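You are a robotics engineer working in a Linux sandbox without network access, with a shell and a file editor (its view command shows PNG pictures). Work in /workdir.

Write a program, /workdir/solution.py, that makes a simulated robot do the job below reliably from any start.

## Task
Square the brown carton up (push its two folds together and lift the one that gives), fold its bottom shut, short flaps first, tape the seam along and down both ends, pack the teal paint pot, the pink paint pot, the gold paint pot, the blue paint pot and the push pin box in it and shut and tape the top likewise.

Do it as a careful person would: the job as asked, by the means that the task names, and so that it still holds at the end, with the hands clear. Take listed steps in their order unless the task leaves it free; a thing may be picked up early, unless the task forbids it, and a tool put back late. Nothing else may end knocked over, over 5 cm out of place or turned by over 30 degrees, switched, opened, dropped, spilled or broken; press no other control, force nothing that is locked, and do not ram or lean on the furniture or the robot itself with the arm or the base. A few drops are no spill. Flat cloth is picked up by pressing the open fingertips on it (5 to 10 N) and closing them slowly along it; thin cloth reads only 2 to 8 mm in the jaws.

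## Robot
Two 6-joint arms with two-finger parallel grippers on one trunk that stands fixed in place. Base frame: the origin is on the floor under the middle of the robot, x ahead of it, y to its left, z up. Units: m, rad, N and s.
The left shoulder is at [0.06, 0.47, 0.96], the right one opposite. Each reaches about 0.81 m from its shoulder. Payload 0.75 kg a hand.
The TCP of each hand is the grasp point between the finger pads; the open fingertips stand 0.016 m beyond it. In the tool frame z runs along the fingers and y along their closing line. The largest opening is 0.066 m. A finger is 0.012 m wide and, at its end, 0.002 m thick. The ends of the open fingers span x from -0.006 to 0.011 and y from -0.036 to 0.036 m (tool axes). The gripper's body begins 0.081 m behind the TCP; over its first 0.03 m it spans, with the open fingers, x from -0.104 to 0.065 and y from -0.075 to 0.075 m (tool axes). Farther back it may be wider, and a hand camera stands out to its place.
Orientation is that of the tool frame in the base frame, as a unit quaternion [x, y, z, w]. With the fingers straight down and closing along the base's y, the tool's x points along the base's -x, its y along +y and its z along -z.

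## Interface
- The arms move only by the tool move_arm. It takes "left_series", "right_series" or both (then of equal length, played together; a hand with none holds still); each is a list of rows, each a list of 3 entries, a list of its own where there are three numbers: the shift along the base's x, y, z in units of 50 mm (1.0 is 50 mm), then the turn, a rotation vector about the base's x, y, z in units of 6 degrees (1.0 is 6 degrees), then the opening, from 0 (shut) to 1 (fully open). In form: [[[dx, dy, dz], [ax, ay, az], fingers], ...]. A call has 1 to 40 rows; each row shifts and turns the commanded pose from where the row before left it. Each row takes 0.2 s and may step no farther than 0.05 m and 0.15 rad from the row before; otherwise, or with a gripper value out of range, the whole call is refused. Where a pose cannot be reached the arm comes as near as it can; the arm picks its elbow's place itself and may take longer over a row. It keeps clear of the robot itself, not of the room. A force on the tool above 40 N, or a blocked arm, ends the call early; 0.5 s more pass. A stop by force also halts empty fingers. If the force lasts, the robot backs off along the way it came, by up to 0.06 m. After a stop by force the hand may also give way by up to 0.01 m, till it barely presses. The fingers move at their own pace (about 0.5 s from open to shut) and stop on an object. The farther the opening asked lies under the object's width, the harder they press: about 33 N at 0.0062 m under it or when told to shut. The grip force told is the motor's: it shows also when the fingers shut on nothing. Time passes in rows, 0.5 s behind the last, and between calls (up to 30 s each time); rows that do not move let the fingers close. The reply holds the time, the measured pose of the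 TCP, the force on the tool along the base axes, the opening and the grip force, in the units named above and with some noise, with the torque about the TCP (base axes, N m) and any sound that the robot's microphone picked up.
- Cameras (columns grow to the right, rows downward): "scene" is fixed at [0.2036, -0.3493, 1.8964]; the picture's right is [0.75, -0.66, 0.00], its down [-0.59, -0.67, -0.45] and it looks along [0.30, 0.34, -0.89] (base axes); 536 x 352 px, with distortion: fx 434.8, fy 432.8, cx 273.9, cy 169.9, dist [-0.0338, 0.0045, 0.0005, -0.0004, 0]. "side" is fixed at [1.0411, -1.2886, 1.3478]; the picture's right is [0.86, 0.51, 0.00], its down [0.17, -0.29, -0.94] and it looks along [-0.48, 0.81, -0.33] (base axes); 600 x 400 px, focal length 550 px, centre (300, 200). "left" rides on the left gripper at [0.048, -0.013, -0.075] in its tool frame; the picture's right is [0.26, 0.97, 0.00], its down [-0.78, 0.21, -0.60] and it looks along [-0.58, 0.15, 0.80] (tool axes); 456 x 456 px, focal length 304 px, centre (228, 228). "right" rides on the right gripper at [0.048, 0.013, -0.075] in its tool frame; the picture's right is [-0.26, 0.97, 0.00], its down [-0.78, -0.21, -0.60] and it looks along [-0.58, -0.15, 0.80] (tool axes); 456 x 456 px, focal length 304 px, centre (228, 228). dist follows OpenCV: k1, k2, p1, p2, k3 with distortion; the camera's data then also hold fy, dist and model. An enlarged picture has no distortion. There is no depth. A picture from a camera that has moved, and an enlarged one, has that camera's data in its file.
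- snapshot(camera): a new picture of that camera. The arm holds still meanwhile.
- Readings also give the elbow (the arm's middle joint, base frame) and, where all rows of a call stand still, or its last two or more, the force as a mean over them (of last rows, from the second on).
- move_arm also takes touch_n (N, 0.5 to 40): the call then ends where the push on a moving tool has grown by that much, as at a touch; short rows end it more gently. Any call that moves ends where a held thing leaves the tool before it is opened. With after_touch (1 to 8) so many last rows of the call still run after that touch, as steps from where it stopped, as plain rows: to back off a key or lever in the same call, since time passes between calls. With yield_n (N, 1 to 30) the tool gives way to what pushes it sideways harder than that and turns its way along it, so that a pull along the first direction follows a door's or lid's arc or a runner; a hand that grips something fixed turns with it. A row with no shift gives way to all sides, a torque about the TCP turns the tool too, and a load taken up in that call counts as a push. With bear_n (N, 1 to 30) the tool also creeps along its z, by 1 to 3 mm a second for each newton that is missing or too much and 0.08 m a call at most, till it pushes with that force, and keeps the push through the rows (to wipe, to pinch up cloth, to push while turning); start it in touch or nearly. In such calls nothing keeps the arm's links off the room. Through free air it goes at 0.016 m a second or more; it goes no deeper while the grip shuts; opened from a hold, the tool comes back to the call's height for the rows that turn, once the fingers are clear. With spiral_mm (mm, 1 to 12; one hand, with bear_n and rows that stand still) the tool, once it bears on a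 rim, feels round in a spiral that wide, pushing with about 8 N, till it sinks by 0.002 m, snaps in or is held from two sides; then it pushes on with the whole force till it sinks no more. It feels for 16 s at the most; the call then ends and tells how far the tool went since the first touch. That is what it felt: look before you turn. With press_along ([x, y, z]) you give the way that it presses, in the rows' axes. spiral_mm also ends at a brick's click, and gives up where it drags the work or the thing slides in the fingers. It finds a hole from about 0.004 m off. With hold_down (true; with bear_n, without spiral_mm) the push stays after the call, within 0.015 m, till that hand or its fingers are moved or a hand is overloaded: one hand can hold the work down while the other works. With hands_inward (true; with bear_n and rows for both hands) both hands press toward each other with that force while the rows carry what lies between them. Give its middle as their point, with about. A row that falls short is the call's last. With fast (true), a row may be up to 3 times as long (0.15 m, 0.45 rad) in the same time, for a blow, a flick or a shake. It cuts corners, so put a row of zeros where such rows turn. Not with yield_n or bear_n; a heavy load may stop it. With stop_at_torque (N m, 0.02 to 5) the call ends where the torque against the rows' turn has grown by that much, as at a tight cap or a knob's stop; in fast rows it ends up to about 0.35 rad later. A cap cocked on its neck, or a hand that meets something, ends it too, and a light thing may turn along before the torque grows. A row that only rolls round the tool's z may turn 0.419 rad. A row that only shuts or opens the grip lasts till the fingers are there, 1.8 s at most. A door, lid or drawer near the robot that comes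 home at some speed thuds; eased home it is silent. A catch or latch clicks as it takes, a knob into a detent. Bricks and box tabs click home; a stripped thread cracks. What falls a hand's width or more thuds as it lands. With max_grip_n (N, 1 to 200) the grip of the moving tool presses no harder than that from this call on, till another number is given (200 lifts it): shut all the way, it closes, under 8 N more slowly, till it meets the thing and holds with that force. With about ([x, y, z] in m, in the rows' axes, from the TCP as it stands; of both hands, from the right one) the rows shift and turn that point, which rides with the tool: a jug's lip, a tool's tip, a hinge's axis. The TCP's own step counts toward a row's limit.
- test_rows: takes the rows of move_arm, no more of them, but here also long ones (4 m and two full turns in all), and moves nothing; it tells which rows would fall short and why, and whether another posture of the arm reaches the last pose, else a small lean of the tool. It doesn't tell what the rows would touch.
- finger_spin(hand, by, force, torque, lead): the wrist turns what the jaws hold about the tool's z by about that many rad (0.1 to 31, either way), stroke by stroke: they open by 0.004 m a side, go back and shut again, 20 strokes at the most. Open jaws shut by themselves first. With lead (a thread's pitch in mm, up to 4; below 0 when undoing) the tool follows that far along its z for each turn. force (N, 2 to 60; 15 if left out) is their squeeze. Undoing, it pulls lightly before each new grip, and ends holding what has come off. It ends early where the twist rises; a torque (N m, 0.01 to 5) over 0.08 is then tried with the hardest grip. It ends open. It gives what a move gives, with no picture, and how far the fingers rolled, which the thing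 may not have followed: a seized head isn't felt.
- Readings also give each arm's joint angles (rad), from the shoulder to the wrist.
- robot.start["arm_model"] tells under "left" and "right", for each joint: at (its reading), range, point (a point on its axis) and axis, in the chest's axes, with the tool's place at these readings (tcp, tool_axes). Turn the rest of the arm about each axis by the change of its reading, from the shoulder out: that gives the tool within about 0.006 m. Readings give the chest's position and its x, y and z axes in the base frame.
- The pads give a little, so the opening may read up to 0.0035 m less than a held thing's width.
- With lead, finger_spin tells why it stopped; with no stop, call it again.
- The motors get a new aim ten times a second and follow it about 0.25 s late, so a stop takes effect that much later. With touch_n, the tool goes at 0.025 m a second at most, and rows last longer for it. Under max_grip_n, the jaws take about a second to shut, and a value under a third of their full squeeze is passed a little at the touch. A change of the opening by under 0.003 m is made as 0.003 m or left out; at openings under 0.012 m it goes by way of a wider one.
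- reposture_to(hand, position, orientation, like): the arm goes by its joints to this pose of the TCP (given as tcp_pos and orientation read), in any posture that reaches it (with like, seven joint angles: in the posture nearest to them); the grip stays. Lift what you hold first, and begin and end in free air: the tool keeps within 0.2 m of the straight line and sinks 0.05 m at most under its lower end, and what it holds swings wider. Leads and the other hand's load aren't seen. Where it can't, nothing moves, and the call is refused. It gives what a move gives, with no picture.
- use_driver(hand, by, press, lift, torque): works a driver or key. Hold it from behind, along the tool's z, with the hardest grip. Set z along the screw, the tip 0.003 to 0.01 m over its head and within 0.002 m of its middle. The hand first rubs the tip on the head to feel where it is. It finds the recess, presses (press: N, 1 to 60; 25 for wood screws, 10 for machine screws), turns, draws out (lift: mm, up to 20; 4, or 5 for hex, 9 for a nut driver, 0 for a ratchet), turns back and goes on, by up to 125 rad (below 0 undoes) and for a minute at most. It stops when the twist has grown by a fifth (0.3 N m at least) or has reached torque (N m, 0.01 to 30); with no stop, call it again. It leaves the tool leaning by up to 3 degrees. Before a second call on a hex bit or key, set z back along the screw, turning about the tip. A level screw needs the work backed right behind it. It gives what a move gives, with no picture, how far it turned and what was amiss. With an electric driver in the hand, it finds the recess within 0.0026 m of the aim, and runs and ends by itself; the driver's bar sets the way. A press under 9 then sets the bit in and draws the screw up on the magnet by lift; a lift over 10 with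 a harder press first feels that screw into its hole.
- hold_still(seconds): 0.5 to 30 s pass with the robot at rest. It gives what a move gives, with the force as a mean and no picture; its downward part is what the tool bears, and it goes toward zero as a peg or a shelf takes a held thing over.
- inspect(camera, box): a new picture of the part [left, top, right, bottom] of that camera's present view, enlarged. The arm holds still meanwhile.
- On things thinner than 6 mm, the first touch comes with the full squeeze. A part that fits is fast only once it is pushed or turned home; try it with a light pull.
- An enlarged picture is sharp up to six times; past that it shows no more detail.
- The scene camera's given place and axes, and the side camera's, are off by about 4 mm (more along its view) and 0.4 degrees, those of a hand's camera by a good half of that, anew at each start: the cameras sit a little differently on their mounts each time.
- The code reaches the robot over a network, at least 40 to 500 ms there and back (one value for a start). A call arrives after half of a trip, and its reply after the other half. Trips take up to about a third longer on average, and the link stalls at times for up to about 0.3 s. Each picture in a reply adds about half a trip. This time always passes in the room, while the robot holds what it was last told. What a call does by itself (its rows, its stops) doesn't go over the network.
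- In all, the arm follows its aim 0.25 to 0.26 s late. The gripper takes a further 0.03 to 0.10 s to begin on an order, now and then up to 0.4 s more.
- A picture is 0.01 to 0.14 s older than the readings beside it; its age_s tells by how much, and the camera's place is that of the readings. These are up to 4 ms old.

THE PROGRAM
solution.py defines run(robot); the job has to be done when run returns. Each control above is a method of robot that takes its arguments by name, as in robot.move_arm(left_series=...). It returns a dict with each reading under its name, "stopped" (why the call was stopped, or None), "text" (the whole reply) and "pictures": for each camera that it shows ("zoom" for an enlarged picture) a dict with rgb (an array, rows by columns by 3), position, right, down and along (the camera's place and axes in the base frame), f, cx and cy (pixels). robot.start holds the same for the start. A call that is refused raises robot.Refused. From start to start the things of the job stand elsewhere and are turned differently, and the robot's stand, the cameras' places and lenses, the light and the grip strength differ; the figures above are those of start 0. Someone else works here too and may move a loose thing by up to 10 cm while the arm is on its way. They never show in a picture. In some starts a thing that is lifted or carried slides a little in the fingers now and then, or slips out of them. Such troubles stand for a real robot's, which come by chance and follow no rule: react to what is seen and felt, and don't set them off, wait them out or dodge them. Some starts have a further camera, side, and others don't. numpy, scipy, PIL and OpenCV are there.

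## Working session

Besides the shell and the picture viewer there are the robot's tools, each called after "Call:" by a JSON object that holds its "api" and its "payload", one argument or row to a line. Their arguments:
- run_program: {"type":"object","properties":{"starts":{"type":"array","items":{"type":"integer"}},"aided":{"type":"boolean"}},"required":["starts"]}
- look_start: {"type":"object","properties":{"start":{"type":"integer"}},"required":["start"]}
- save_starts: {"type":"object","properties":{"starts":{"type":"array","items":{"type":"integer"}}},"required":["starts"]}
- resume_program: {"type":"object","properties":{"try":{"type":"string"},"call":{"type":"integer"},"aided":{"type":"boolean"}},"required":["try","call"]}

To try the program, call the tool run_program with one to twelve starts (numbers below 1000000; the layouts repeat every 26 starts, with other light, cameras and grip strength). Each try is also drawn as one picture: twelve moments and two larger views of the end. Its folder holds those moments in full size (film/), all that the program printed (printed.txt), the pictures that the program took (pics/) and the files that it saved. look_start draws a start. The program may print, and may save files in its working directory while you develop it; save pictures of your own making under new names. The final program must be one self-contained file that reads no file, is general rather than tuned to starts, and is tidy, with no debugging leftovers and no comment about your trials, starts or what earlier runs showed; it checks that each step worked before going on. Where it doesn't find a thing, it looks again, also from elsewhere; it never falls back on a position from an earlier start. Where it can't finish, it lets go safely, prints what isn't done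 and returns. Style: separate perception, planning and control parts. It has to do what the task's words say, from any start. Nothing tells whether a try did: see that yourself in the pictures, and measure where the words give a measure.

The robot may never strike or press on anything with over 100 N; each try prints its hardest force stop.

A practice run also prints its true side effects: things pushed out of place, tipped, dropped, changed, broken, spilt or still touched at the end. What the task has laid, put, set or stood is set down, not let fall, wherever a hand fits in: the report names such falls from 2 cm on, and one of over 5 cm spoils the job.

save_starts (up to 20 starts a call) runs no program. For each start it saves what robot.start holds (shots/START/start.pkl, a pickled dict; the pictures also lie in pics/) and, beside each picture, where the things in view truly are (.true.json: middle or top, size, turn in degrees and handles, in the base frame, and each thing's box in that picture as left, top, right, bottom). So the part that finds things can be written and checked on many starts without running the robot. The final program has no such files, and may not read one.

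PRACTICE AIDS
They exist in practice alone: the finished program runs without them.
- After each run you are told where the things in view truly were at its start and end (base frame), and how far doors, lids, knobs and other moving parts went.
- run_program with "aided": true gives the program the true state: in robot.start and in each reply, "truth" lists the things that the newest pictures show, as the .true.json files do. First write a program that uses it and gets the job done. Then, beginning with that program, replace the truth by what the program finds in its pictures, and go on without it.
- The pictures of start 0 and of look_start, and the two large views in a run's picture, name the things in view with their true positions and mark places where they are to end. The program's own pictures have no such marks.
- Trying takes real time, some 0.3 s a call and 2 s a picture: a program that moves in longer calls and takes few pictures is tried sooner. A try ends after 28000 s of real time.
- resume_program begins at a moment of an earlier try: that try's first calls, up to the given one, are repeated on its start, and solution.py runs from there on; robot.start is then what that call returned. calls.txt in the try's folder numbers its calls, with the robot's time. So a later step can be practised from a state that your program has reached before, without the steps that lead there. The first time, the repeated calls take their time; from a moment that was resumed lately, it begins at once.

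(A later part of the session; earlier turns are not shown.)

```bash
cd /workdir; wc -l src/*.py; cat tools/b.sh; ls runs | tail -20; cat dev/t.py; cat dev/all.py
```

```text
   273 src/a_geometry.py
   162 src/b_things.py
   188 src/c_vision.py
   155 src/d_finding.py
   219 src/e_planning.py
   344 src/f_steps.py
   252 src/g_control.py
   248 src/h_worker.py
   134 src/i_items.py
   603 src/j_job.py
    15 src/k_run.py
  2593 total
#!/bin/bash
# build a development version: b.sh trialfile
cd /workdir; cat src/*.py dev/harness.py dev/$1.py > solution.py; python3 -m py_compile solution.py && python3 -m pyflakes solution.py 2>/dev/null | grep -v redefinition; true
142_start52
143_start52
144_start52
145_start64
146_start57
147_start57
148_start57
149_start78
149_start79
149_start80
149_start81
149_start82
149_start83
149_start84
149_start85
149_start87
149_start89
149_start91
149_start92
150_start84
RESUME=[('149_start84','bottom')]
def trial(job):
    DRAW[0]=0; QUIET[0]=1
    Seam.push=lambda self,place: self.at(place)[1]*-8.0
    job.fold_shut(); job.bring_to(WORK_PLACE,0.025); job.take_gun(); job.tape_stroke(); job.put_back(job.right); job.park(); job.look_again(CARTON); job.tape_holds(job.left)
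RESUME=None
def trial(job):
    DRAW[0]=0
    all_steps(job)
```

```bash
cd /workdir; cat src/a_geometry.py src/b_things.py
```

```text
import contextlib
import copy
import itertools
import math
from math import radians as rad

import cv2
import numpy as np
from scipy.spatial.transform import Rotation

# ======================================================================================
# Geometry
# ======================================================================================

EX, EY, UP = np.eye(3)
HANDS = ("left", "right")


class Trouble(Exception):
    """A step did not work, or cannot be done."""


class NoWay(Trouble):
    """No way was found for a hand."""


def vec(*numbers):
    return np.array(numbers, float)


def degrees(*span):
    return np.radians(np.arange(*span))


def unit(v):
    return np.asarray(v, float) / np.linalg.norm(v)


def level(v):
    """The horizontal part of a vector."""
    return vec(v[0], v[1], 0.0)


def heading(azimuth):
    return vec(math.cos(azimuth), math.sin(azimuth), 0)


def wrap(angle):
    return (angle + np.pi) % (2 * np.pi) - np.pi


def turn(rotvec):
    """Rotation matrix of a rotation vector."""
    return cv2.Rodrigues(np.asarray(rotvec, float))[0]


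def rotvec_of(matrix):
    return Rotation.from_matrix(matrix).as_rotvec()


def turn_about(axis, angles):
    """Rotation matrices about the x, y or z axis (0, 1, 2) for an array of angles."""
    angles = np.asarray(angles, float)
    i, j = (axis + 1) % 3, (axis + 2) % 3
    out = np.zeros(angles.shape + (3, 3))
    out[..., axis, axis] = 1
    out[..., i, i] = out[..., j, j] = np.cos(angles)
    out[..., j, i] = np.sin(angles)
    out[..., i, j] = -np.sin(angles)
    return out


def tool_axes(fingers, closing):
    """Tool orientation with the fingers along one way, closing as nearly as can be along another."""
    z = unit(fingers)
    y = unit(closing - z * (closing @ z))
    return np.column_stack([np.cross(y, z), y, z])


class Pose:
    """A position p and an orientation R. `a @ b` chains poses, `a(points)` maps points."""

    def __init__(self, p=(0, 0, 0), R=np.eye(3)):
        self.p, self.R = np.array(p, float), np.array(R, float)

    @staticmethod
    def on_level(x, y, z, yaw):
        return Pose((x, y, z), turn_about(2, yaw))

    @property
    def yaw(self):
        return math.atan2(self.R[1, 0], self.R[0, 0])

    def __matmul__(self, other):
        return Pose(self(other.p), self.R @ other.R)

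    def __call__(self, points):
        return np.asarray(points, float) @ self.R.T + self.p

    def inverse(self):
        return Pose(-self.R.T @ self.p, self.R.T)

    def shifted(self, by):
        return Pose(self.p + by, self.R)

    def turned(self, rotvec, about=None):
        about = self.p if about is None else about
        R = turn(rotvec)
        return Pose(about + R @ (self.p - about), R @ self.R)

    def gap_to(self, other):
        """The shift and the rotation vector that lead from this pose to the other, as six numbers."""
        return np.r_[other.p - self.p, rotvec_of(other.R @ self.R.T)]

    def moved(self, gap):
        return Pose(self.p + gap[:3], turn(gap[3:]) @ self.R)


class Box:
    """A cuboid, or the drum round its z axis: the pose of its middle, its half sizes and its colour's name."""

    def __init__(self, name, pose, half, colour=None, drum=False):
        self.name, self.pose, self.half, self.colour, self.drum = name, pose, np.array(half, float), colour, drum

    @staticmethod
    def between(name, frame, low, high, colour=None, drum=False):
        low, high = np.array(low, float), np.array(high, float)
        return Box(name, Pose(frame((low + high) / 2), frame.R), np.abs(high - low) / 2, colour, drum)


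class Boxes:
    """Many cuboids, for distances and lines of sight."""

    def __init__(self, boxes):
        self.list = list(boxes)
        self.p = np.array([b.pose.p for b in self.list]).reshape(-1, 3)
        self.R = np.array([b.pose.R for b in self.list]).reshape(-1, 3, 3)
        self.half = np.array([b.half for b in self.list]).reshape(-1, 3)
        self.drum = np.array([b.drum for b in self.list], bool)

    def local(self, points):
        """The points in each box's own frame: (..., boxes, 3)."""
        flat = points.reshape(-1, 3) @ self.R.transpose(1, 0, 2).reshape(3, -1)
        return flat.reshape(points.shape[:-1] + (-1, 3)) - np.einsum("bi,bij->bj", self.p, self.R)

    def distance(self, points):
        """Signed distance from each point to each box: (..., boxes)."""
        over = np.abs(self.local(points))
        over[..., self.drum, 0] = np.hypot(over[..., self.drum, 0], over[..., self.drum, 1])
        over[..., self.drum, 1] = -1
        over -= self.half
        outside = np.maximum(over, 0)
        return np.sqrt(np.einsum("...i,...i", outside, outside)) + np.minimum(over.max(-1), 0)

    def pierced(self, eye, points):
        """Where each line from the eye through a point enters each box, as a share of the way (inf: nowhere)."""
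        start = self.local(eye)
        way = self.local(points) - start
        way[np.abs(way) < 1e-9] = 1e-9
        a, b = (-self.half - start) / way, (self.half - start) / way
        enter, leave = np.minimum(a, b), np.maximum(a, b)
        from_axis, flat = start[self.drum, :2], way[..., self.drum, :2]
        middle = -(from_axis * flat).sum(-1) / (flat ** 2).sum(-1)
        spare = self.half[self.drum, 0] ** 2 - ((from_axis + middle[..., None] * flat) ** 2).sum(-1)
        chord = np.sqrt(np.maximum(spare, 0) / (flat ** 2).sum(-1))
        enter[..., self.drum, :2], leave[..., self.drum, :2] = (middle - chord)[..., None], (middle + chord)[..., None]
        enter, leave = enter.max(-1), leave.min(-1)
        return np.where((enter < leave) & (leave > 0), enter, np.inf)


# ======================================================================================
# The robot's build
# ======================================================================================

SHOULDER = {"left": vec(0.06, 0.47, 0.96), "right": vec(0.06, -0.47, 0.96)}
UPPER_ARM, FOREARM, HAND_LENGTH = vec(0.06, 0, 0.30), 0.30, 0.20
JOINT_AXES = (2, 1, 1, 2, 1, 2)
SAFE_LOW, SAFE_HIGH = vec(-2.0, -1.5, 0.42, -3.0, 0.25, -3.02), vec(2.0, 1.17, 2.75, 3.0, 2.15, 3.02)
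FULL_OPENING = 0.066
FINGERTIP = 0.015
DECK = Box.between("deck", Pose(), (-0.35, -0.8, 0.75), (0.18, 0.8, 0.833))


def finger_balls(opening):
    """Balls (x, y, z, radius) in the tool frame that fill the two fingers."""
    balls = []
    for depth in (0.003, 0.012, 0.024, 0.038, 0.054, 0.070, 0.086):
        radius = min(max(0.002, 0.001 + 0.21 * depth), 0.015)
        across = min(0.006 + 0.34 * depth, 0.030) - radius
        for side, x in itertools.product((-1, 1), (-across, 0, across)):
            balls.append((x + 0.002, side * (opening / 2 + radius * 0.8), FINGERTIP - depth, radius))
    return np.array(balls)


FINGER_BALLS = len(finger_balls(0))
PALM_BALLS = np.array(
    [(x, y, -0.093, 0.016) for x in (-0.022, 0.016) for y in np.linspace(-0.062, 0.062, 6)]
    + [(0, 0, -0.128, 0.038), (0, 0, -0.165, 0.036), (0, 0, -0.2, 0.04), (0.048, 0, -0.087, 0.02)]
    + [(-0.088, y, z, 0.026) for y in (-0.007, 0.007) for z in (-0.114, -0.128)] + [(-0.05, 0, -0.14, 0.024)])
FOREARM_BALLS = np.array([(0, 0, 0.05 * (i + 1), r) for i, r in enumerate((0.05, 0.035, 0.035, 0.046, 0.048))])
UPPER_ARM_BALLS = np.array([(0, 0, z, 0.045) for z in (0.08, 0.15, 0.22, 0.29)] + [(0.06, 0, 0.3, 0.065)])
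NO_LOAD = np.zeros((0, 4))


def joint_margin(q):
    """How far the joints keep inside their range, and from the stretched arm and the straight wrist."""
    return np.minimum(q - SAFE_LOW, SAFE_HIGH - q).min(-1)


def attainable(q):
    """Whether the joints get there if need be, without the margins that are kept in planning."""
    return bool(np.all((q > SAFE_LOW - (0.035, 0.035, 0.035, 0.035, 0.17, 0.035)) & (q < SAFE_HIGH + 0.035)))


class Linkage:
    """One arm's geometry. `error` holds how far its joints' zeros (6), its shoulder (3) and its camera (6) are off."""

    DOUBT = np.r_[0.012, 0.008, 0.008, 0.04, 0.025, 0.04, [0.004] * 3, [0.0025] * 3, [0.004] * 3]

    def __init__(self, hand, error=np.zeros(15)):
        self.zero, self.shoulder, self.camera_error = error[:6], SHOULDER[hand] + error[6:9], error[9:]

    def chain(self, q):
        """For joint readings (..., 6): the orientation behind each joint, and the elbow, the wrist and the TCP."""
        q = q + self.zero
        frames = list(itertools.accumulate((turn_about(a, q[..., i]) for i, a in enumerate(JOINT_AXES)), np.matmul))
        elbow = self.shoulder + frames[1] @ UPPER_ARM
        wrist = elbow + frames[2][..., 2] * FOREARM
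        return frames, elbow, wrist, wrist + frames[5][..., 2] * HAND_LENGTH

    def pose(self, q):
        frames, _, _, tcp = self.chain(q)
        return Pose(tcp, frames[5])

    def joints(self, poses):
        """Joint readings (n, 6) for poses, elbow up and wrist bent the usual way; NaN where out of reach."""
        R = np.array([pose.R for pose in poses])
        x, y, z = (np.array([pose.p for pose in poses]) - R[..., 2] * HAND_LENGTH - self.shoulder).T
        upper, crank = math.hypot(UPPER_ARM[0], UPPER_ARM[2]), math.atan2(UPPER_ARM[0], UPPER_ARM[2])
        cosine = (x * x + y * y + z * z - upper ** 2 - FOREARM ** 2) / (2 * upper * FOREARM)
        bend = np.arccos(np.where(np.abs(cosine) <= 1, cosine, np.nan))
        waist = np.arctan2(y, x)
        lift = np.arctan2(np.hypot(x, y), z) - np.arctan2(FOREARM * np.sin(bend), upper + FOREARM * cosine)
        M = np.swapaxes(turn_about(2, waist) @ turn_about(1, lift + bend), -1, -2) @ R
        return wrap(np.column_stack([waist, lift - crank, bend + crank, np.arctan2(M[:, 1, 2], M[:, 0, 2]),
                                     np.arccos(np.clip(M[:, 2, 2], -1, 1)), np.arctan2(M[:, 2, 1], -M[:, 2, 0])]) - self.zero)

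    def track(self, poses):
        """Joint readings along a row of poses, or None where the arm cannot follow it in one sweep."""
        q = self.joints(poses)
        return q if joint_margin(q).min() >= 0 and np.abs(np.diff(q, axis=0)).max(initial=0) < 2.5 else None

    def balls(self, q, opening, load=NO_LOAD):
        """Middles (..., n, 3) and radii (n) of balls that fill the fingers, a load, the palm and the arm, in order."""
        frames, elbow, _, tcp = self.chain(q)
        parts = [(np.vstack([finger_balls(opening), load, PALM_BALLS]), frames[5], tcp),
                 (FOREARM_BALLS, frames[2], elbow), (UPPER_ARM_BALLS, frames[1], self.shoulder)]
        middles = [balls[:, :3] @ np.swapaxes(R, -1, -2) + origin[..., None, :] for balls, R, origin in parts]
        return np.concatenate(middles, -2), np.concatenate([balls[:, 3] for balls, _, _ in parts])

    def torques(self, q, force, place=None, joints=6):
        """The torques about the first so many joints of a force that acts at a place, or at the TCP."""
        frames, elbow, wrist, tcp = self.chain(q)
        levers = (tcp if place is None else place) - np.array([self.shoulder, self.shoulder, elbow, wrist, wrist, wrist])
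        axes = np.array([frame[:, axis] for frame, axis in zip(frames, JOINT_AXES)])
        return (axes * np.cross(levers, force)).sum(1) * (np.arange(6) < joints)

    def sag(self, q):
        """How far the soft joints give under the arm's own weight."""
        _, elbow, wrist, tcp = self.chain(q)
        weights = ((7.8, 0.7 * elbow + 0.3 * self.shoulder, 2), (7.2, 0.37 * elbow + 0.63 * wrist, 3),
                   (6.4, 0.55 * wrist + 0.45 * tcp, 5))
        return sum(self.torques(q, -UP * newtons, *where) for newtons, *where in weights) * (0, 0.0029, 0.0029, 0.017, 0.009, 0)


# ======================================================================================
# The things of the job
# ======================================================================================

USUAL_TABLE = 0.74                  # a first guess of the table's height
BOARD = 0.0034                      # thickness of the card
HALF_LENGTH, HALF_WIDTH = 0.105, 0.075
LONG_HINGE, SHORT_HINGE = 0.048, 0.044
FLAP, SLOT = 0.076, 0.003
WALLS = ("front", "right", "back", "left")
LONG_WALLS, SHORT_WALLS = ("front", "back"), ("left", "right")
BOTTOM, TOP = 1, -1

POTS = ("teal paint pot", "pink paint pot", "gold paint pot", "blue paint pot")
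PINS, GUN, LEAFLET, CARTON = "push pin box", "tape gun", "leaflet", "carton"
ITEMS = POTS + (PINS,)
GUN_MIDDLE, ROLLER, ROLLER_RADIUS = 0.029, vec(0.1415, -0.0505, 0), 0.012
LEAN = Pose(R=turn_about(1, 0.49))


def drum(x, y, radius, low, high, colour=None):
    return Box.between(None, Pose(), (x - radius, y - radius, low), (x + radius, y + radius, high), colour, True)


def cuboid(low, high, colour=None, frame=Pose()):
    return Box.between(None, frame, low, high, colour)


SHAPES = {name: [drum(0, 0, 0.0255, 0.027, 0.0395, name.split()[0]), drum(0, 0, 0.024, 0, 0.027)] for name in POTS}
SHAPES[PINS] = [cuboid((-0.025, -0.0375, 0), (0.025, 0.0375, 0.034), "purple")]
SHAPES[GUN] = [cuboid((-0.1515, -0.030, -0.016), (-0.0226, -0.008, 0.016), "red"), cuboid((-0.04, -0.028, -0.025), (-0.023, -0.01, -0.016), "red"),
               drum(0.0373, 0.0102, 0.0525, -0.024, 0.024, "tape"), drum(0.0373, 0.0102, 0.034, 0.0238, 0.0252, "hub"),
               cuboid((0.02, -0.0003, -0.024), (0.102, 0.0003, 0.024), "tape", Pose.on_level(0.0839, 0.0344, 0, rad(-62.5))),
               drum(*ROLLER[:2], ROLLER_RADIUS, -0.024, 0.024, "tape"), cuboid((0.134, -0.05, -0.025), (0.152, -0.037, 0.0255)),
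               cuboid((-0.04, -0.042, -GUN_MIDDLE), (0.14, 0.005, -0.025))]
PRYING = np.radians((12, -9.5, -2))     # how a push on the roller of the tipped gun may turn it in the fingers, in its own axes
GUN_MARKS = {"red": np.array(list(itertools.product(np.linspace(-0.148, -0.026, 10), (-0.028, -0.01), (-0.014, 0.014)))),
             "tape": np.array([heading(angle) * 0.05 + (0.0373, 0.0102, z) for angle in degrees(0, 360, 20) for z in (-0.022, 0.022)])}
SHAPES[LEAFLET] = [cuboid((0, -0.21, 0), (0.002, 0.21, 0.1), "print", LEAN),
                   cuboid((0, -0.21, 0.1), (0.002, 0.21, 0.304), None, LEAN),
                   cuboid((0.004, -0.21, 0), (0.06, 0.21, 0.25), None, LEAN), cuboid((0.1, -0.21, 0), (0.193, 0.21, 0.17))]


def fits_in(name, opening):
    """Whether a gripper's opening is that at which it holds a thing."""
    return 0.016 < opening < 0.028 if name == GUN else 0.042 < opening < 0.056


class Thing:
    """A loose thing of one of the known shapes."""

    def __init__(self, name, pose):
        self.name, self.pose = name, pose

    def changed(self, pose):
        return Thing(self.name, pose)

    def slid(self, x, y, angle):
        return self.changed(self.pose.moved(vec(x, y, 0, 0, 0, angle)))

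    def is_near(self, pose, distance, angle):
        gap = self.pose.gap_to(pose)
        return np.linalg.norm(gap[:2]) < distance and abs(gap[5]) < angle

    def slips(self, shift, angle):
        """The ways, as rows of six numbers, in which its pose may be off if it has slid and turned on the table."""
        return np.diag([shift, shift, 0, 0, 0, angle])[[0, 1] if self.name in POTS else [0, 1, 5]]

    def slips_in(self, tool, shift, swivel, rock=0.03):
        """The like for a thing between the fingers, which swivels about their closing line and rocks across it."""
        shifts = [np.r_[axis * by, 0, 0, 0] for axis, by in zip(tool.R.T, (shift, shift / 2, shift))]
        return np.array(shifts + [np.r_[np.cross(axis, self.pose.p - tool.p), axis] * by for axis, by in zip(tool.R.T, (rock, swivel, rock))])

    def boxes(self):
        return [Box(self.name, self.pose @ part.pose, part.half, part.colour, part.drum) for part in SHAPES[self.name]]


class Carton(Thing):
    """Four walls and eight flaps. Its frame lies in its middle, x along the long walls, z from top to bottom.

    `corner` is the angle between the front and the left wall; a flap's angle is 0 in line with its wall
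    and a right angle when shut. Flaps are named (wall, end), the end being BOTTOM or TOP.
    """

    def __init__(self, pose, corner, flaps=None):
        super().__init__(CARTON, pose)
        self.corner = corner
        self.flaps = dict(flaps or {(wall, end): 0.0 for wall in WALLS for end in (-1, 1)})

    def changed(self, pose=None, corner=None, flaps=None):
        """Lying, it keeps its front wall on the table when its corner changes."""
        pose, corner = pose or self.pose, self.corner if corner is None else corner
        if abs(pose.R[2, 2]) < 0.5:
            pose = pose @ Pose((heading(corner) - heading(self.corner)) * HALF_WIDTH)
        return Carton(pose, corner, {**self.flaps, **(flaps or {})})

    @property
    def upper_end(self):
        return BOTTOM if self.pose.R[2, 2] > 0 else TOP

    @property
    def floor(self):
        """A level frame on the inner bottom flaps of the upright carton."""
        return Pose.on_level(*self.pose((0, 0, SHORT_HINGE - BOARD / 2)), self.pose.yaw)

    def holds(self, thing):
        return np.all(np.abs(self.pose.inverse()(thing.pose.p)[:2]) < (HALF_LENGTH - 0.01, HALF_WIDTH - 0.01))

    def wall_frame(self, wall):
        """In the middle of a wall's inner face: x along it, y inward, z toward the bottom."""
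        slant = heading(self.corner)
        middle, yaw = {"front": (-slant * HALF_WIDTH, 0), "back": (slant * HALF_WIDTH, np.pi),
                           "right": (EX * HALF_LENGTH, self.corner),
                           "left": (-EX * HALF_LENGTH, self.corner + np.pi)}[wall]
        return self.pose @ Pose.on_level(*middle, yaw)

    def flap_frame(self, wall, end, angle=None):
        """In the middle of a flap's hinge: x along the hinge, y toward its inner face, `end` * z along the flap."""
        angle = self.flaps[wall, end] if angle is None else angle
        hinge = LONG_HINGE if wall in LONG_WALLS else SHORT_HINGE
        return self.wall_frame(wall) @ Pose((0, -BOARD / 2, end * hinge), turn_about(0, -end * angle))

    def boxes(self):
        out = []
        for wall in WALLS:
            half, hinge = (HALF_LENGTH, LONG_HINGE) if wall in LONG_WALLS else (HALF_WIDTH, SHORT_HINGE)
            out.append(Box.between(wall, self.wall_frame(wall), (-half, -BOARD, -hinge), (half, 0, hinge), "card"))
            for end in (-1, 1):
                out.append(Box.between((wall, end), self.flap_frame(wall, end), (SLOT - half, -BOARD / 2, 0),
                                       (half - SLOT, BOARD / 2, end * FLAP), "card"))
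        return out


def sprung_back(angle):
    """The angle that a crease keeps after it was bent so far."""
    return math.copysign(0.65 * max(abs(angle) - rad(11), 0), angle)


def flat_carton(x, y, yaw, table, corner=rad(2)):
    """The carton lying on its front wall, whose middle is at x, y; yaw is the way from its left to its right fold."""
    front = Pose.on_level(x, y, table + BOARD, yaw) @ Pose(R=turn_about(0, np.pi / 2))
    return Carton(front @ Pose(heading(corner) * HALF_WIDTH), corner)


def as_delivered(name, table):
    """A thing in the state in which it awaits the robot, put at the origin."""
    if name == CARTON:
        return flat_carton(0, 0, rad(-90), table)
    return Thing(name, Pose((0, 0, table + GUN_MIDDLE * (name == GUN))))


def standing_carton(x, y, yaw, table, corner=np.pi / 2):
    """The carton standing bottom up on its open top flaps."""
    return Carton(Pose.on_level(x, y, table + LONG_HINGE + FLAP, yaw), corner)


def upright_carton(x, y, yaw, table):
    """The carton standing on its shut bottom."""
    pose = Pose.on_level(x, y, table + LONG_HINGE + BOARD / 2, yaw) @ Pose(R=turn_about(0, np.pi))
    return Carton(pose, np.pi / 2, {(wall, end): np.pi / 2 * (end == BOTTOM) for wall in WALLS for end in (BOTTOM, TOP)})
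```

```bash
cd /workdir; cat src/c_vision.py src/d_finding.py
```

```text
# ======================================================================================
# Perception: pictures, and fitting models to their edges
# ======================================================================================

TABLE_RGB = vec(0.505, 0.563, 0.636)
DARK = 0.13                         # darker pixels tell nothing
COLOURS = {  # hue, how far it may stray, least and most saturation, least brightness
    "card": (33, 14, 0.24, 0.85, 0.10), "tape": (29, 12, 0.53, 1.0, 0.15), "red": (2, 12, 0.40, 1.0, 0.18),
    "hub": (3, 12, 0.42, 1.0, 0.18), "teal": (183, 16, 0.45, 1.0, 0.25), "pink": (330, 20, 0.33, 1.0, 0.30),
    "gold": (47, 13, 0.50, 1.0, 0.35), "blue": (214, 14, 0.47, 1.0, 0.25), "purple": (275, 38, 0.14, 1.0, 0.12),
    "table": (213, 25, 0.11, 0.42, 0.15), "print": (35, 30, 0.0, 0.9, 0.15), "paper": (0, 200, -1, 0.11, 0.3)}


def likeness(rgb, colour):
    """How much pixels (RGB, 0 to 1) look like a named colour, from 0 to 1."""
    hue, stray, palest, deepest, darkest = COLOURS[colour]
    hsv = cv2.cvtColor(np.float32(rgb).reshape(-1, 1, 3), cv2.COLOR_RGB2HSV).reshape(rgb.shape)
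    off = np.abs((hsv[..., 0] - hue + 180) % 360 - 180)
    margins = ((stray - off) / 6, (hsv[..., 1] - palest) / 0.08, (deepest - hsv[..., 1]) / 0.08 + (deepest == 1),
               (hsv[..., 2] - darkest) / 0.05)
    like = np.clip(np.minimum.reduce(margins) + 0.5, 0, 1)
    return np.maximum(like, likeness(rgb, "paper")) if colour == "print" else like


class View:
    """A picture with its camera (x right, y down, z ahead), and the balls of the robot that hide parts of it.

    `wobble` tells how far the camera may be turned from the pose that is given.
    """

    def __init__(self, picture, pose, hiding=(np.zeros((0, 3)), np.zeros(0)), gain=1.0, wobble=0.0):
        self.rgb = cv2.GaussianBlur(np.float32(picture["rgb"] / 255 * gain), (0, 0), 0.8)
        self.pose, self.hiding, self.wobble = pose, hiding, wobble
        self.focal, self.centre = picture["f"], vec(picture["cx"], picture["cy"]) - 0.5
        self.size = vec(*self.rgb.shape[1::-1])

    def project(self, points, pose=None):
        """Pixel places and depths."""
        local = (pose or self.pose).inverse()(points)
        return self.centre + self.focal * local[..., :2] / np.maximum(local[..., 2:], 1e-4), local[..., 2]

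    def rays(self, pixels, pose=None):
        flat = (np.asarray(pixels, float) - self.centre) / self.focal
        return np.concatenate([flat, np.ones_like(flat[..., :1])], -1) @ (pose or self.pose).R.T

    def at_height(self, pixels, z):
        rays = self.rays(pixels)
        return self.pose.p + rays * (z - self.pose.p[2]) / rays[..., 2:]

    def colours_at(self, pixels):
        grid = np.float32(pixels).reshape(-1, pixels.shape[-2], 2)
        return cv2.remap(self.rgb, grid, None, cv2.INTER_LINEAR).reshape(pixels.shape[:-1] + (3,))

    def shows(self, points, pose=None, border=3):
        """Which points lie in the picture and are not hidden by the robot."""
        pixels, depth = self.project(points, pose)
        seen = (depth > 0.02) & np.all((pixels > border) & (pixels < self.size - 1 - border), -1)
        way, balls = self.rays(pixels) * depth[..., None], self.hiding[0] - self.pose.p
        length = np.linalg.norm(way, axis=-1, keepdims=True)
        along = (way / length) @ balls.T
        aside = (balls ** 2).sum(-1) - along ** 2
        return seen & ~np.any((along > 0) & (along < length) & (aside < self.hiding[1] ** 2), -1)


def prism_edges(corners):
    """The edges of a prism of half height 1 over a polygon: their ends and the normals of the faces beside them."""
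    following = np.roll(corners, -1, 0)
    sides = np.c_[following[:, 1] - corners[:, 1], corners[:, 0] - following[:, 0], np.zeros(len(corners))]
    edges = []
    for a, b, side, before in zip(corners, following, sides, np.roll(sides, 1, 0)):
        edges += [((*a, z), (*b, z), side, UP * z) for z in (-1, 1)] + [((*a, -1), (*a, 1), side, before)]
    return np.array(edges, float).transpose(1, 0, 2)


CUBOID_EDGES = prism_edges(np.array([(1, 1), (-1, 1), (-1, -1), (1, -1)]))
DRUM_EDGES = prism_edges(np.array([(math.cos(a), math.sin(a)) for a in np.arange(32) * np.pi / 16]))


class Outline:
    """Points on the visible outlines of coloured boxes, each with the way out of its box in the picture."""

    def __init__(self, view, camera, boxes, spacing=9.0):
        found = [self.of_box(view, camera, box, spacing) + (i,) for i, box in enumerate(boxes.list) if box.colour]
        local, along = (np.vstack([f[k] for f in found]) for k in (0, 1))
        index = np.concatenate([np.full(len(f[0]), f[2]) for f in found])
        points = np.einsum("nij,nj->ni", boxes.R[index], local) + boxes.p[index]
        outward = np.cross(along, points - camera.p)
        outward *= np.sign(np.einsum("ni,ni->n", outward, points - boxes.p[index]))[:, None]
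        normal = (outward @ camera.R)[:, :2]
        normal /= np.linalg.norm(normal, axis=1, keepdims=True) + 1e-12
        pixels, depth = view.project(points, camera)
        hidden = boxes.pierced(camera.p, points)
        hidden[np.arange(len(index)), index] = np.inf
        keep = view.shows(points, camera) & ((1 - hidden.min(1)) * depth < 0.001)
        beyond = boxes.pierced(camera.p, camera.p + view.rays(pixels + 2.5 * normal, camera) * depth[:, None])
        behind, step = beyond.argmin(1), (beyond.min(1) - 1) * depth
        colours = np.array([box.colour or "" for box in boxes.list])
        inner = np.isfinite(step) & (colours[behind] == colours[index])
        faces = np.einsum("bij,bj->bi", boxes.R, np.eye(3)[boxes.half.argmin(1)])
        flush = np.abs(np.einsum("ni,ni->n", faces[behind], faces[index])) > 0.9
        keep &= ~(inner & flush & (step < 0.012))
        keep &= view.colours_at(pixels + 3 * normal).max(-1) > DARK
        self.local, self.index, self.normal, self.inner = local[keep], index[keep], normal[keep], inner[keep]
        self.pixels, self.depth, self.colour = pixels[keep], depth[keep], colours[index[keep]]

    @staticmethod
    def of_box(view, camera, box, spacing):
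        a, b, one, other = DRUM_EDGES if box.drum else CUBOID_EDGES
        eye = box.pose.inverse()(camera.p) / box.half
        rim = (((eye - a) * one).sum(1) > 0) != (((eye - a) * other).sum(1) > 0)
        a, b = a[rim] * box.half, b[rim] * box.half
        step = max(spacing * np.linalg.norm(box.pose.p - camera.p) / view.focal, 0.003)
        counts = np.maximum(np.round(np.linalg.norm(b - a, axis=1) / step).astype(int), int(box.drum))
        edge = np.repeat(np.arange(len(a)), counts)
        share = (np.arange(len(edge)) - np.repeat(np.cumsum(counts) - counts, counts) + 0.5) / counts[edge]
        return a[edge] + (b - a)[edge] * share[:, None], (b - a)[edge] @ box.pose.R.T

    def points(self, boxes):
        return np.einsum("nij,nj->ni", boxes.R[self.index], self.local) + boxes.p[self.index]

    def search(self, view, reach):
        """The likeliest edge within `reach` pixels of each point: how far outward it lies, and how clear it is."""
        offsets = np.arange(-math.ceil(reach.max()) - 4, math.ceil(reach.max()) + 5)
        along = self.normal[:, ::-1] * (-1, 1)
        line = self.pixels[:, None] + offsets[:, None] * self.normal[:, None]
        profile = sum(view.colours_at(line + k * along[:, None]) for k in (-2, 0, 2)) / 3
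        like = np.zeros(profile.shape[:2])
        for colour in set(self.colour):
            like[self.colour == colour] = likeness(profile[self.colour == colour], colour)
        change = np.linalg.norm(profile[:, 2:] - profile[:, :-2], axis=-1)[:, 2:-2]
        inside, outside = like[:, :-6], like[:, 6:]
        brightness = profile.max(-1)
        fits = np.where(self.inner[:, None], inside * outside, inside * (1 - outside) * (brightness[:, 6:] > DARK))
        clear = fits * np.minimum(change / (0.25 * brightness[:, 3:-3] + 0.02), 1 + change)
        offsets = offsets[3:-3]
        inside_picture = np.all((line[:, 3:-3] > 3) & (line[:, 3:-3] < view.size - 4), -1)
        peak = (change[:, 1:-1] >= change[:, :-2]) & (change[:, 1:-1] > change[:, 2:]) & inside_picture[:, 1:-1]
        near = np.exp(-(offsets[1:-1] / reach[:, None]) ** 2) * (np.abs(offsets[1:-1]) <= reach[:, None])
        score = peak * clear[:, 1:-1] * near
        rows, best = np.arange(len(score)), score.argmax(1) + 1
        low, top, high = (change[rows, best + k] for k in (-1, 0, 1))
        shift = np.clip(0.5 * (high - low) / (2 * top - low - high + 1e-9), -0.5, 0.5)
        return offsets[best] + shift, np.minimum(clear[rows, best], 1) * (score.max(1) > 0.05)


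class Fit:
    """The numbers of a model that make its outline lie on the edges in some views.

    `model(x)` gives the boxes and the pose of each view's camera; `spread` tells how far each number may be off.
    """

    def __init__(self, views, model, guess, spread, rounds=7):
        guess, spread = np.array(guess, float), np.array(spread, float)
        self.x, doubt = guess.copy(), np.diag(spread ** 2)
        for _ in range(rounds):
            slopes, offsets, clear, widths, grain, inner = self.measure(views, model, spread, doubt)
            self.seen = len(offsets)
            step = np.zeros(len(guess))
            for narrowing in (1.0, 0.6, 0.35, 0.2, 0.12, 0.0):
                scale = np.maximum(widths * narrowing, 0.8 * grain)
                weight = clear * np.where(inner, 0.3, 1) / (1 + ((offsets - slopes @ step) / scale) ** 2) ** 2 / scale ** 2
                self.knowledge = slopes.T @ (slopes * weight[:, None]) / 6
                step = np.linalg.solve(self.knowledge + np.diag(spread ** -2.0),
                                       slopes.T @ (weight * offsets) / 6 + (guess - self.x) / spread ** 2)
            self.x += step
            self.doubt = np.linalg.inv(self.knowledge + np.diag(spread ** -2.0))
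            doubt = doubt * 0.3 + self.doubt
        close = (np.abs(offsets - slopes @ step) < 2 * grain) & (clear > 0.15)
        self.matched = int(close.sum())
        self.merit = self.matched - 0.4 * (self.seen - self.matched)
        self.share = float(close[~inner].sum() / max((~inner).sum(), 1))

    def measure(self, views, model, spread, doubt):
        boxes, cameras = model(self.x)
        nudged = [model(self.x + nudge) for nudge in np.diag(spread * 1e-3)]
        columns = [(np.zeros((0, len(spread))), *np.zeros((4, 0)), np.zeros(0, bool))]
        for k, view in enumerate(views):
            outline = Outline(view, cameras[k], boxes)
            if not len(outline.index):
                continue
            moved = np.array([view.project(outline.points(b), c[k])[0] - outline.pixels for b, c in nudged])
            slopes = np.einsum("pni,ni->np", moved, outline.normal) / (spread * 1e-3)
            grain = np.clip(0.001 * view.focal / outline.depth, 1, 8)
            widths = np.clip(np.sqrt(np.einsum("np,pq,nq->n", slopes, doubt, slopes)), 1.5 * grain, 35)
            columns.append((slopes, *outline.search(view, 2 * widths + 1), widths, grain, outline.inner))
        return (np.concatenate(column) for column in zip(*columns))


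# ======================================================================================
# Perception: finding and measuring things
# ======================================================================================

def level_grid(low, high, z, cell):
    x, y = np.meshgrid(*(np.arange(a, b + cell / 2, cell) for a, b in zip(low, high)), indexing="ij")
    return np.stack([x, y, np.full_like(x, z)], -1)


def white_balance(view):
    """The gains that give the table top its true colour in a camera's pictures, if this one shows enough of it."""
    points = level_grid((0.3, -0.5), (0.7, 0.5), USUAL_TABLE, 0.01)
    rgb = view.colours_at(view.project(points)[0])
    hue, saturation, brightness = np.moveaxis(cv2.cvtColor(rgb, cv2.COLOR_RGB2HSV), -1, 0)
    bluish = view.shows(points) & (np.abs(hue - 210) < 40) & (saturation > 0.04) & (saturation < 0.55) & (brightness > 0.25)
    return TABLE_RGB / np.median(rgb[bluish], 0) if bluish.sum() > 60 else None


def best_match(view, thing, middle, reach, angles):
    """The thing, slid to within reach (x, y) of a middle and turned by one of the angles, that best matches a picture.

    Also gives how well the poorest of its colours matches, from 0 to 1.
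    """
    thing = thing.slid(*(middle - thing.pose.p[:2]), 0)
    boxes = Boxes(thing.boxes())
    z = np.mean([box.pose.p[2] + np.abs(box.pose.R[2]) @ box.half / 2 for box in boxes.list if box.colour])
    size = (np.linalg.norm(boxes.p - thing.pose.p, axis=1) + np.linalg.norm(boxes.half, axis=1)).max()
    cell = max(0.003, size / 45)
    edge = cell * math.ceil(size / cell + 6)
    patch, field = (level_grid(middle - half, middle + half, z, cell) for half in (edge, edge + reach))
    rgb = view.colours_at(view.project(field)[0])
    likes = {colour: likeness(rgb, colour) for colour in {box.colour for box in boxes.list} - {None}}
    trials = []
    for angle in angles:
        boxes = Boxes(thing.slid(0, 0, angle).boxes())
        hits = boxes.pierced(view.pose.p, patch)
        anything = np.isfinite(hits.min(-1))
        matches = []
        for colour, like in likes.items():
            inside = anything & np.array([box.colour == colour for box in boxes.list])[hits.argmin(-1)]
            rim = (cv2.dilate(np.uint8(inside), np.ones((9, 9), np.uint8)) > 0) & ~anything
            stencil = np.float32(inside / max(inside.sum(), 1) - rim / max(rim.sum(), 1))
            matches.append(cv2.matchTemplate(like, stencil, cv2.TM_CCORR))
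        total = sum(matches)
        at = np.unravel_index(total.argmax(), total.shape)
        trials.append((total[at], thing.slid(*(cell * vec(*at) - reach), angle), min(float(match[at]) for match in matches)))
    return max(trials, key=lambda trial: trial[0])[1:]


def locate(view, thing, middle, reach, angles):
    """Like best_match; the search is repeated close by, as a thing's look depends on its place."""
    thing, _ = best_match(view, thing, vec(*middle), vec(*reach), angles)
    thing, _ = best_match(view, thing, thing.pose.p[:2], vec(0.06, 0.06), vec(*angles) - angles[len(angles) // 2])
    return best_match(view, thing, thing.pose.p[:2], vec(0.02, 0.02), (0, -0.04, 0.04)[:len(angles)])


def measure(views, thing, around, slips, corner=0.0, flaps=None):
    """Fits a thing to pictures. The last three tell how far its pose, its corner and some of its flaps may be off.

    Gives the thing and its Fit. The boxes `around` may hide parts of it.
    """
    flaps = flaps or {}
    plain = [Box(box.name, box.pose, box.half, None, box.drum) for box in around]
    parts = [np.ones(len(slips)), [corner] * (corner > 0), list(flaps.values())] + [[view.wobble] * 3 * (view.wobble > 0) for view in views]

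    def varied(x):
        shares, bend, folds, *turns = np.split(x, np.cumsum([len(part) for part in parts])[:-1])
        pose = thing.pose.moved(shares @ slips)
        cameras = [view.pose.turned(by) if len(by) else view.pose for view, by in zip(views, turns)]
        if thing.name != CARTON:
            return thing.changed(pose), cameras
        return thing.changed(pose, thing.corner + bend.sum(), {flap: thing.flaps[flap] + by for flap, by in zip(flaps, folds)}), cameras

    def model(x):
        moved, cameras = varied(x)
        return Boxes(moved.boxes() + plain), cameras

    spread = np.concatenate(parts)
    fit = Fit(views, model, np.zeros(len(spread)), spread)
    return varied(fit.x)[0], fit


def measure_held(views, gun, tool, around):
    """Fits the gun in a hand to views from outside.

    It may have rolled, swivelled or rocked in the fingers, so the fit also starts from some such turns that put its parts on their colours.
    """
    doubts = np.array([gun.pose.R[:, 0] * 0.15, tool.R[:, 1] * 0.15, gun.pose.R[:, 2] * 0.05])
    shares = np.array(list(itertools.product(*(np.linspace(-2.3, 2.3, count) for count in (11, 21, 11)))))
    turns, scores = shares @ doubts, -0.004 * (shares ** 2).sum(1)
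    for view, (colour, marks) in itertools.product(views, GUN_MARKS.items()):
        points = tool.p + (gun.pose(marks) - tool.p) @ Rotation.from_rotvec(-turns).as_matrix()
        scores += likeness(view.colours_at(view.project(points)[0]), colour).mean(1)

    def fitted(guess):
        return measure(views, guess, around, guess.slips_in(tool, 0.005, 0.08, 0.09))

    def merit(result):
        return result[1].merit - 1.5 * (np.linalg.solve(doubts.T, gun.pose.gap_to(result[0].pose)[3:]) ** 2).sum()

    results = [fitted(gun)]
    for _ in range(8):
        likeliest = turns[scores.argmax()]
        results.append(fitted(gun.changed(gun.pose.turned(likeliest, tool.p))))
        scores[np.linalg.norm(turns - likeliest, axis=1) < 0.12] = -np.inf
    for _ in range(2):
        results.append(fitted(max(results, key=merit)[0]))
    return max(results, key=merit)


def measure_pried(view, gun, tool, around, shares):
    """Fits the tipped gun to a view from above, which tells little of its height. It may be pried by one of some shares."""
    turns = np.vstack([PRYING / 4, np.diag([0.04, 0.07, 0.02])]) @ gun.pose.R.T
    slips = np.block([[np.eye(3) * 0.004, np.zeros((3, 3))], [np.cross(turns, gun.pose.p - tool.p), turns]])
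    guesses = [gun.changed(gun.pose.turned(gun.pose.R @ PRYING * share, tool.p)) for share in shares]
    return max((measure([view], guess, around, slips) for guess in guesses), key=lambda result: result[1].merit)


def bare_table(view, spots):
    """Which of some spots have table top all round them."""
    points = spots[:, None] + level_grid((-0.04, -0.04), (0.04, 0.04), 0, 0.01).reshape(-1, 3)
    like = likeness(view.colours_at(view.project(points)[0]), "table")
    return (like * view.shows(points)).mean(1) > 0.75


def tape_shown(view, points, across):
    """Which of some points on the carton have tape on both sides: it is redder than the card farther out, or gleams."""
    row = points[:, None] + np.outer(np.add.outer((-0.01, 0.01, -0.045, 0.045), (-0.004, 0, 0.004)), across)
    rgb = view.colours_at(view.project(row)[0]).reshape(-1, 4, 3, 3).mean(2)
    redness, brightness = rgb[..., 0] - rgb[..., 1], rgb.max(-1)
    redder = redness[:, :2] > redness[:, 2:].mean(1, keepdims=True) * 1.25
    gleams = brightness[:, :2] > brightness[:, 2:].max(1, keepdims=True) * 1.15
    return view.shows(row).all(1) & (redder | gleams).all(1)


def calibrate(carton, table, scene, shots):
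    """Fits the flat carton, the table's height and the errors of the scene camera and of both arms to pictures.

    Each shot is a hand's view with that hand, its joint readings and the camera's pose in the tool frame.
    """
    front = carton.wall_frame("front")

    def parts(x):
        return flat_carton(*x[:4]), x[3], x[4:10], {"left": Linkage("left", x[10:25]), "right": Linkage("right", x[25:40])}

    def model(x):
        flat, _, scene_error, linkages = parts(x)
        cameras = [linkages[hand].pose(q) @ mount.moved(linkages[hand].camera_error) for _, hand, q, mount in shots]
        return Boxes(flat.boxes()), [scene.pose.moved(scene_error)] + cameras

    fit = Fit([scene] + [shot[0] for shot in shots], model, np.r_[front.p[:2], front.yaw, table, np.zeros(36)],
              np.r_[0.012, 0.012, 0.03, 0.01, [0.004] * 3, [0.007] * 3, Linkage.DOUBT, Linkage.DOUBT], rounds=11)
    return parts(fit.x), fit
```

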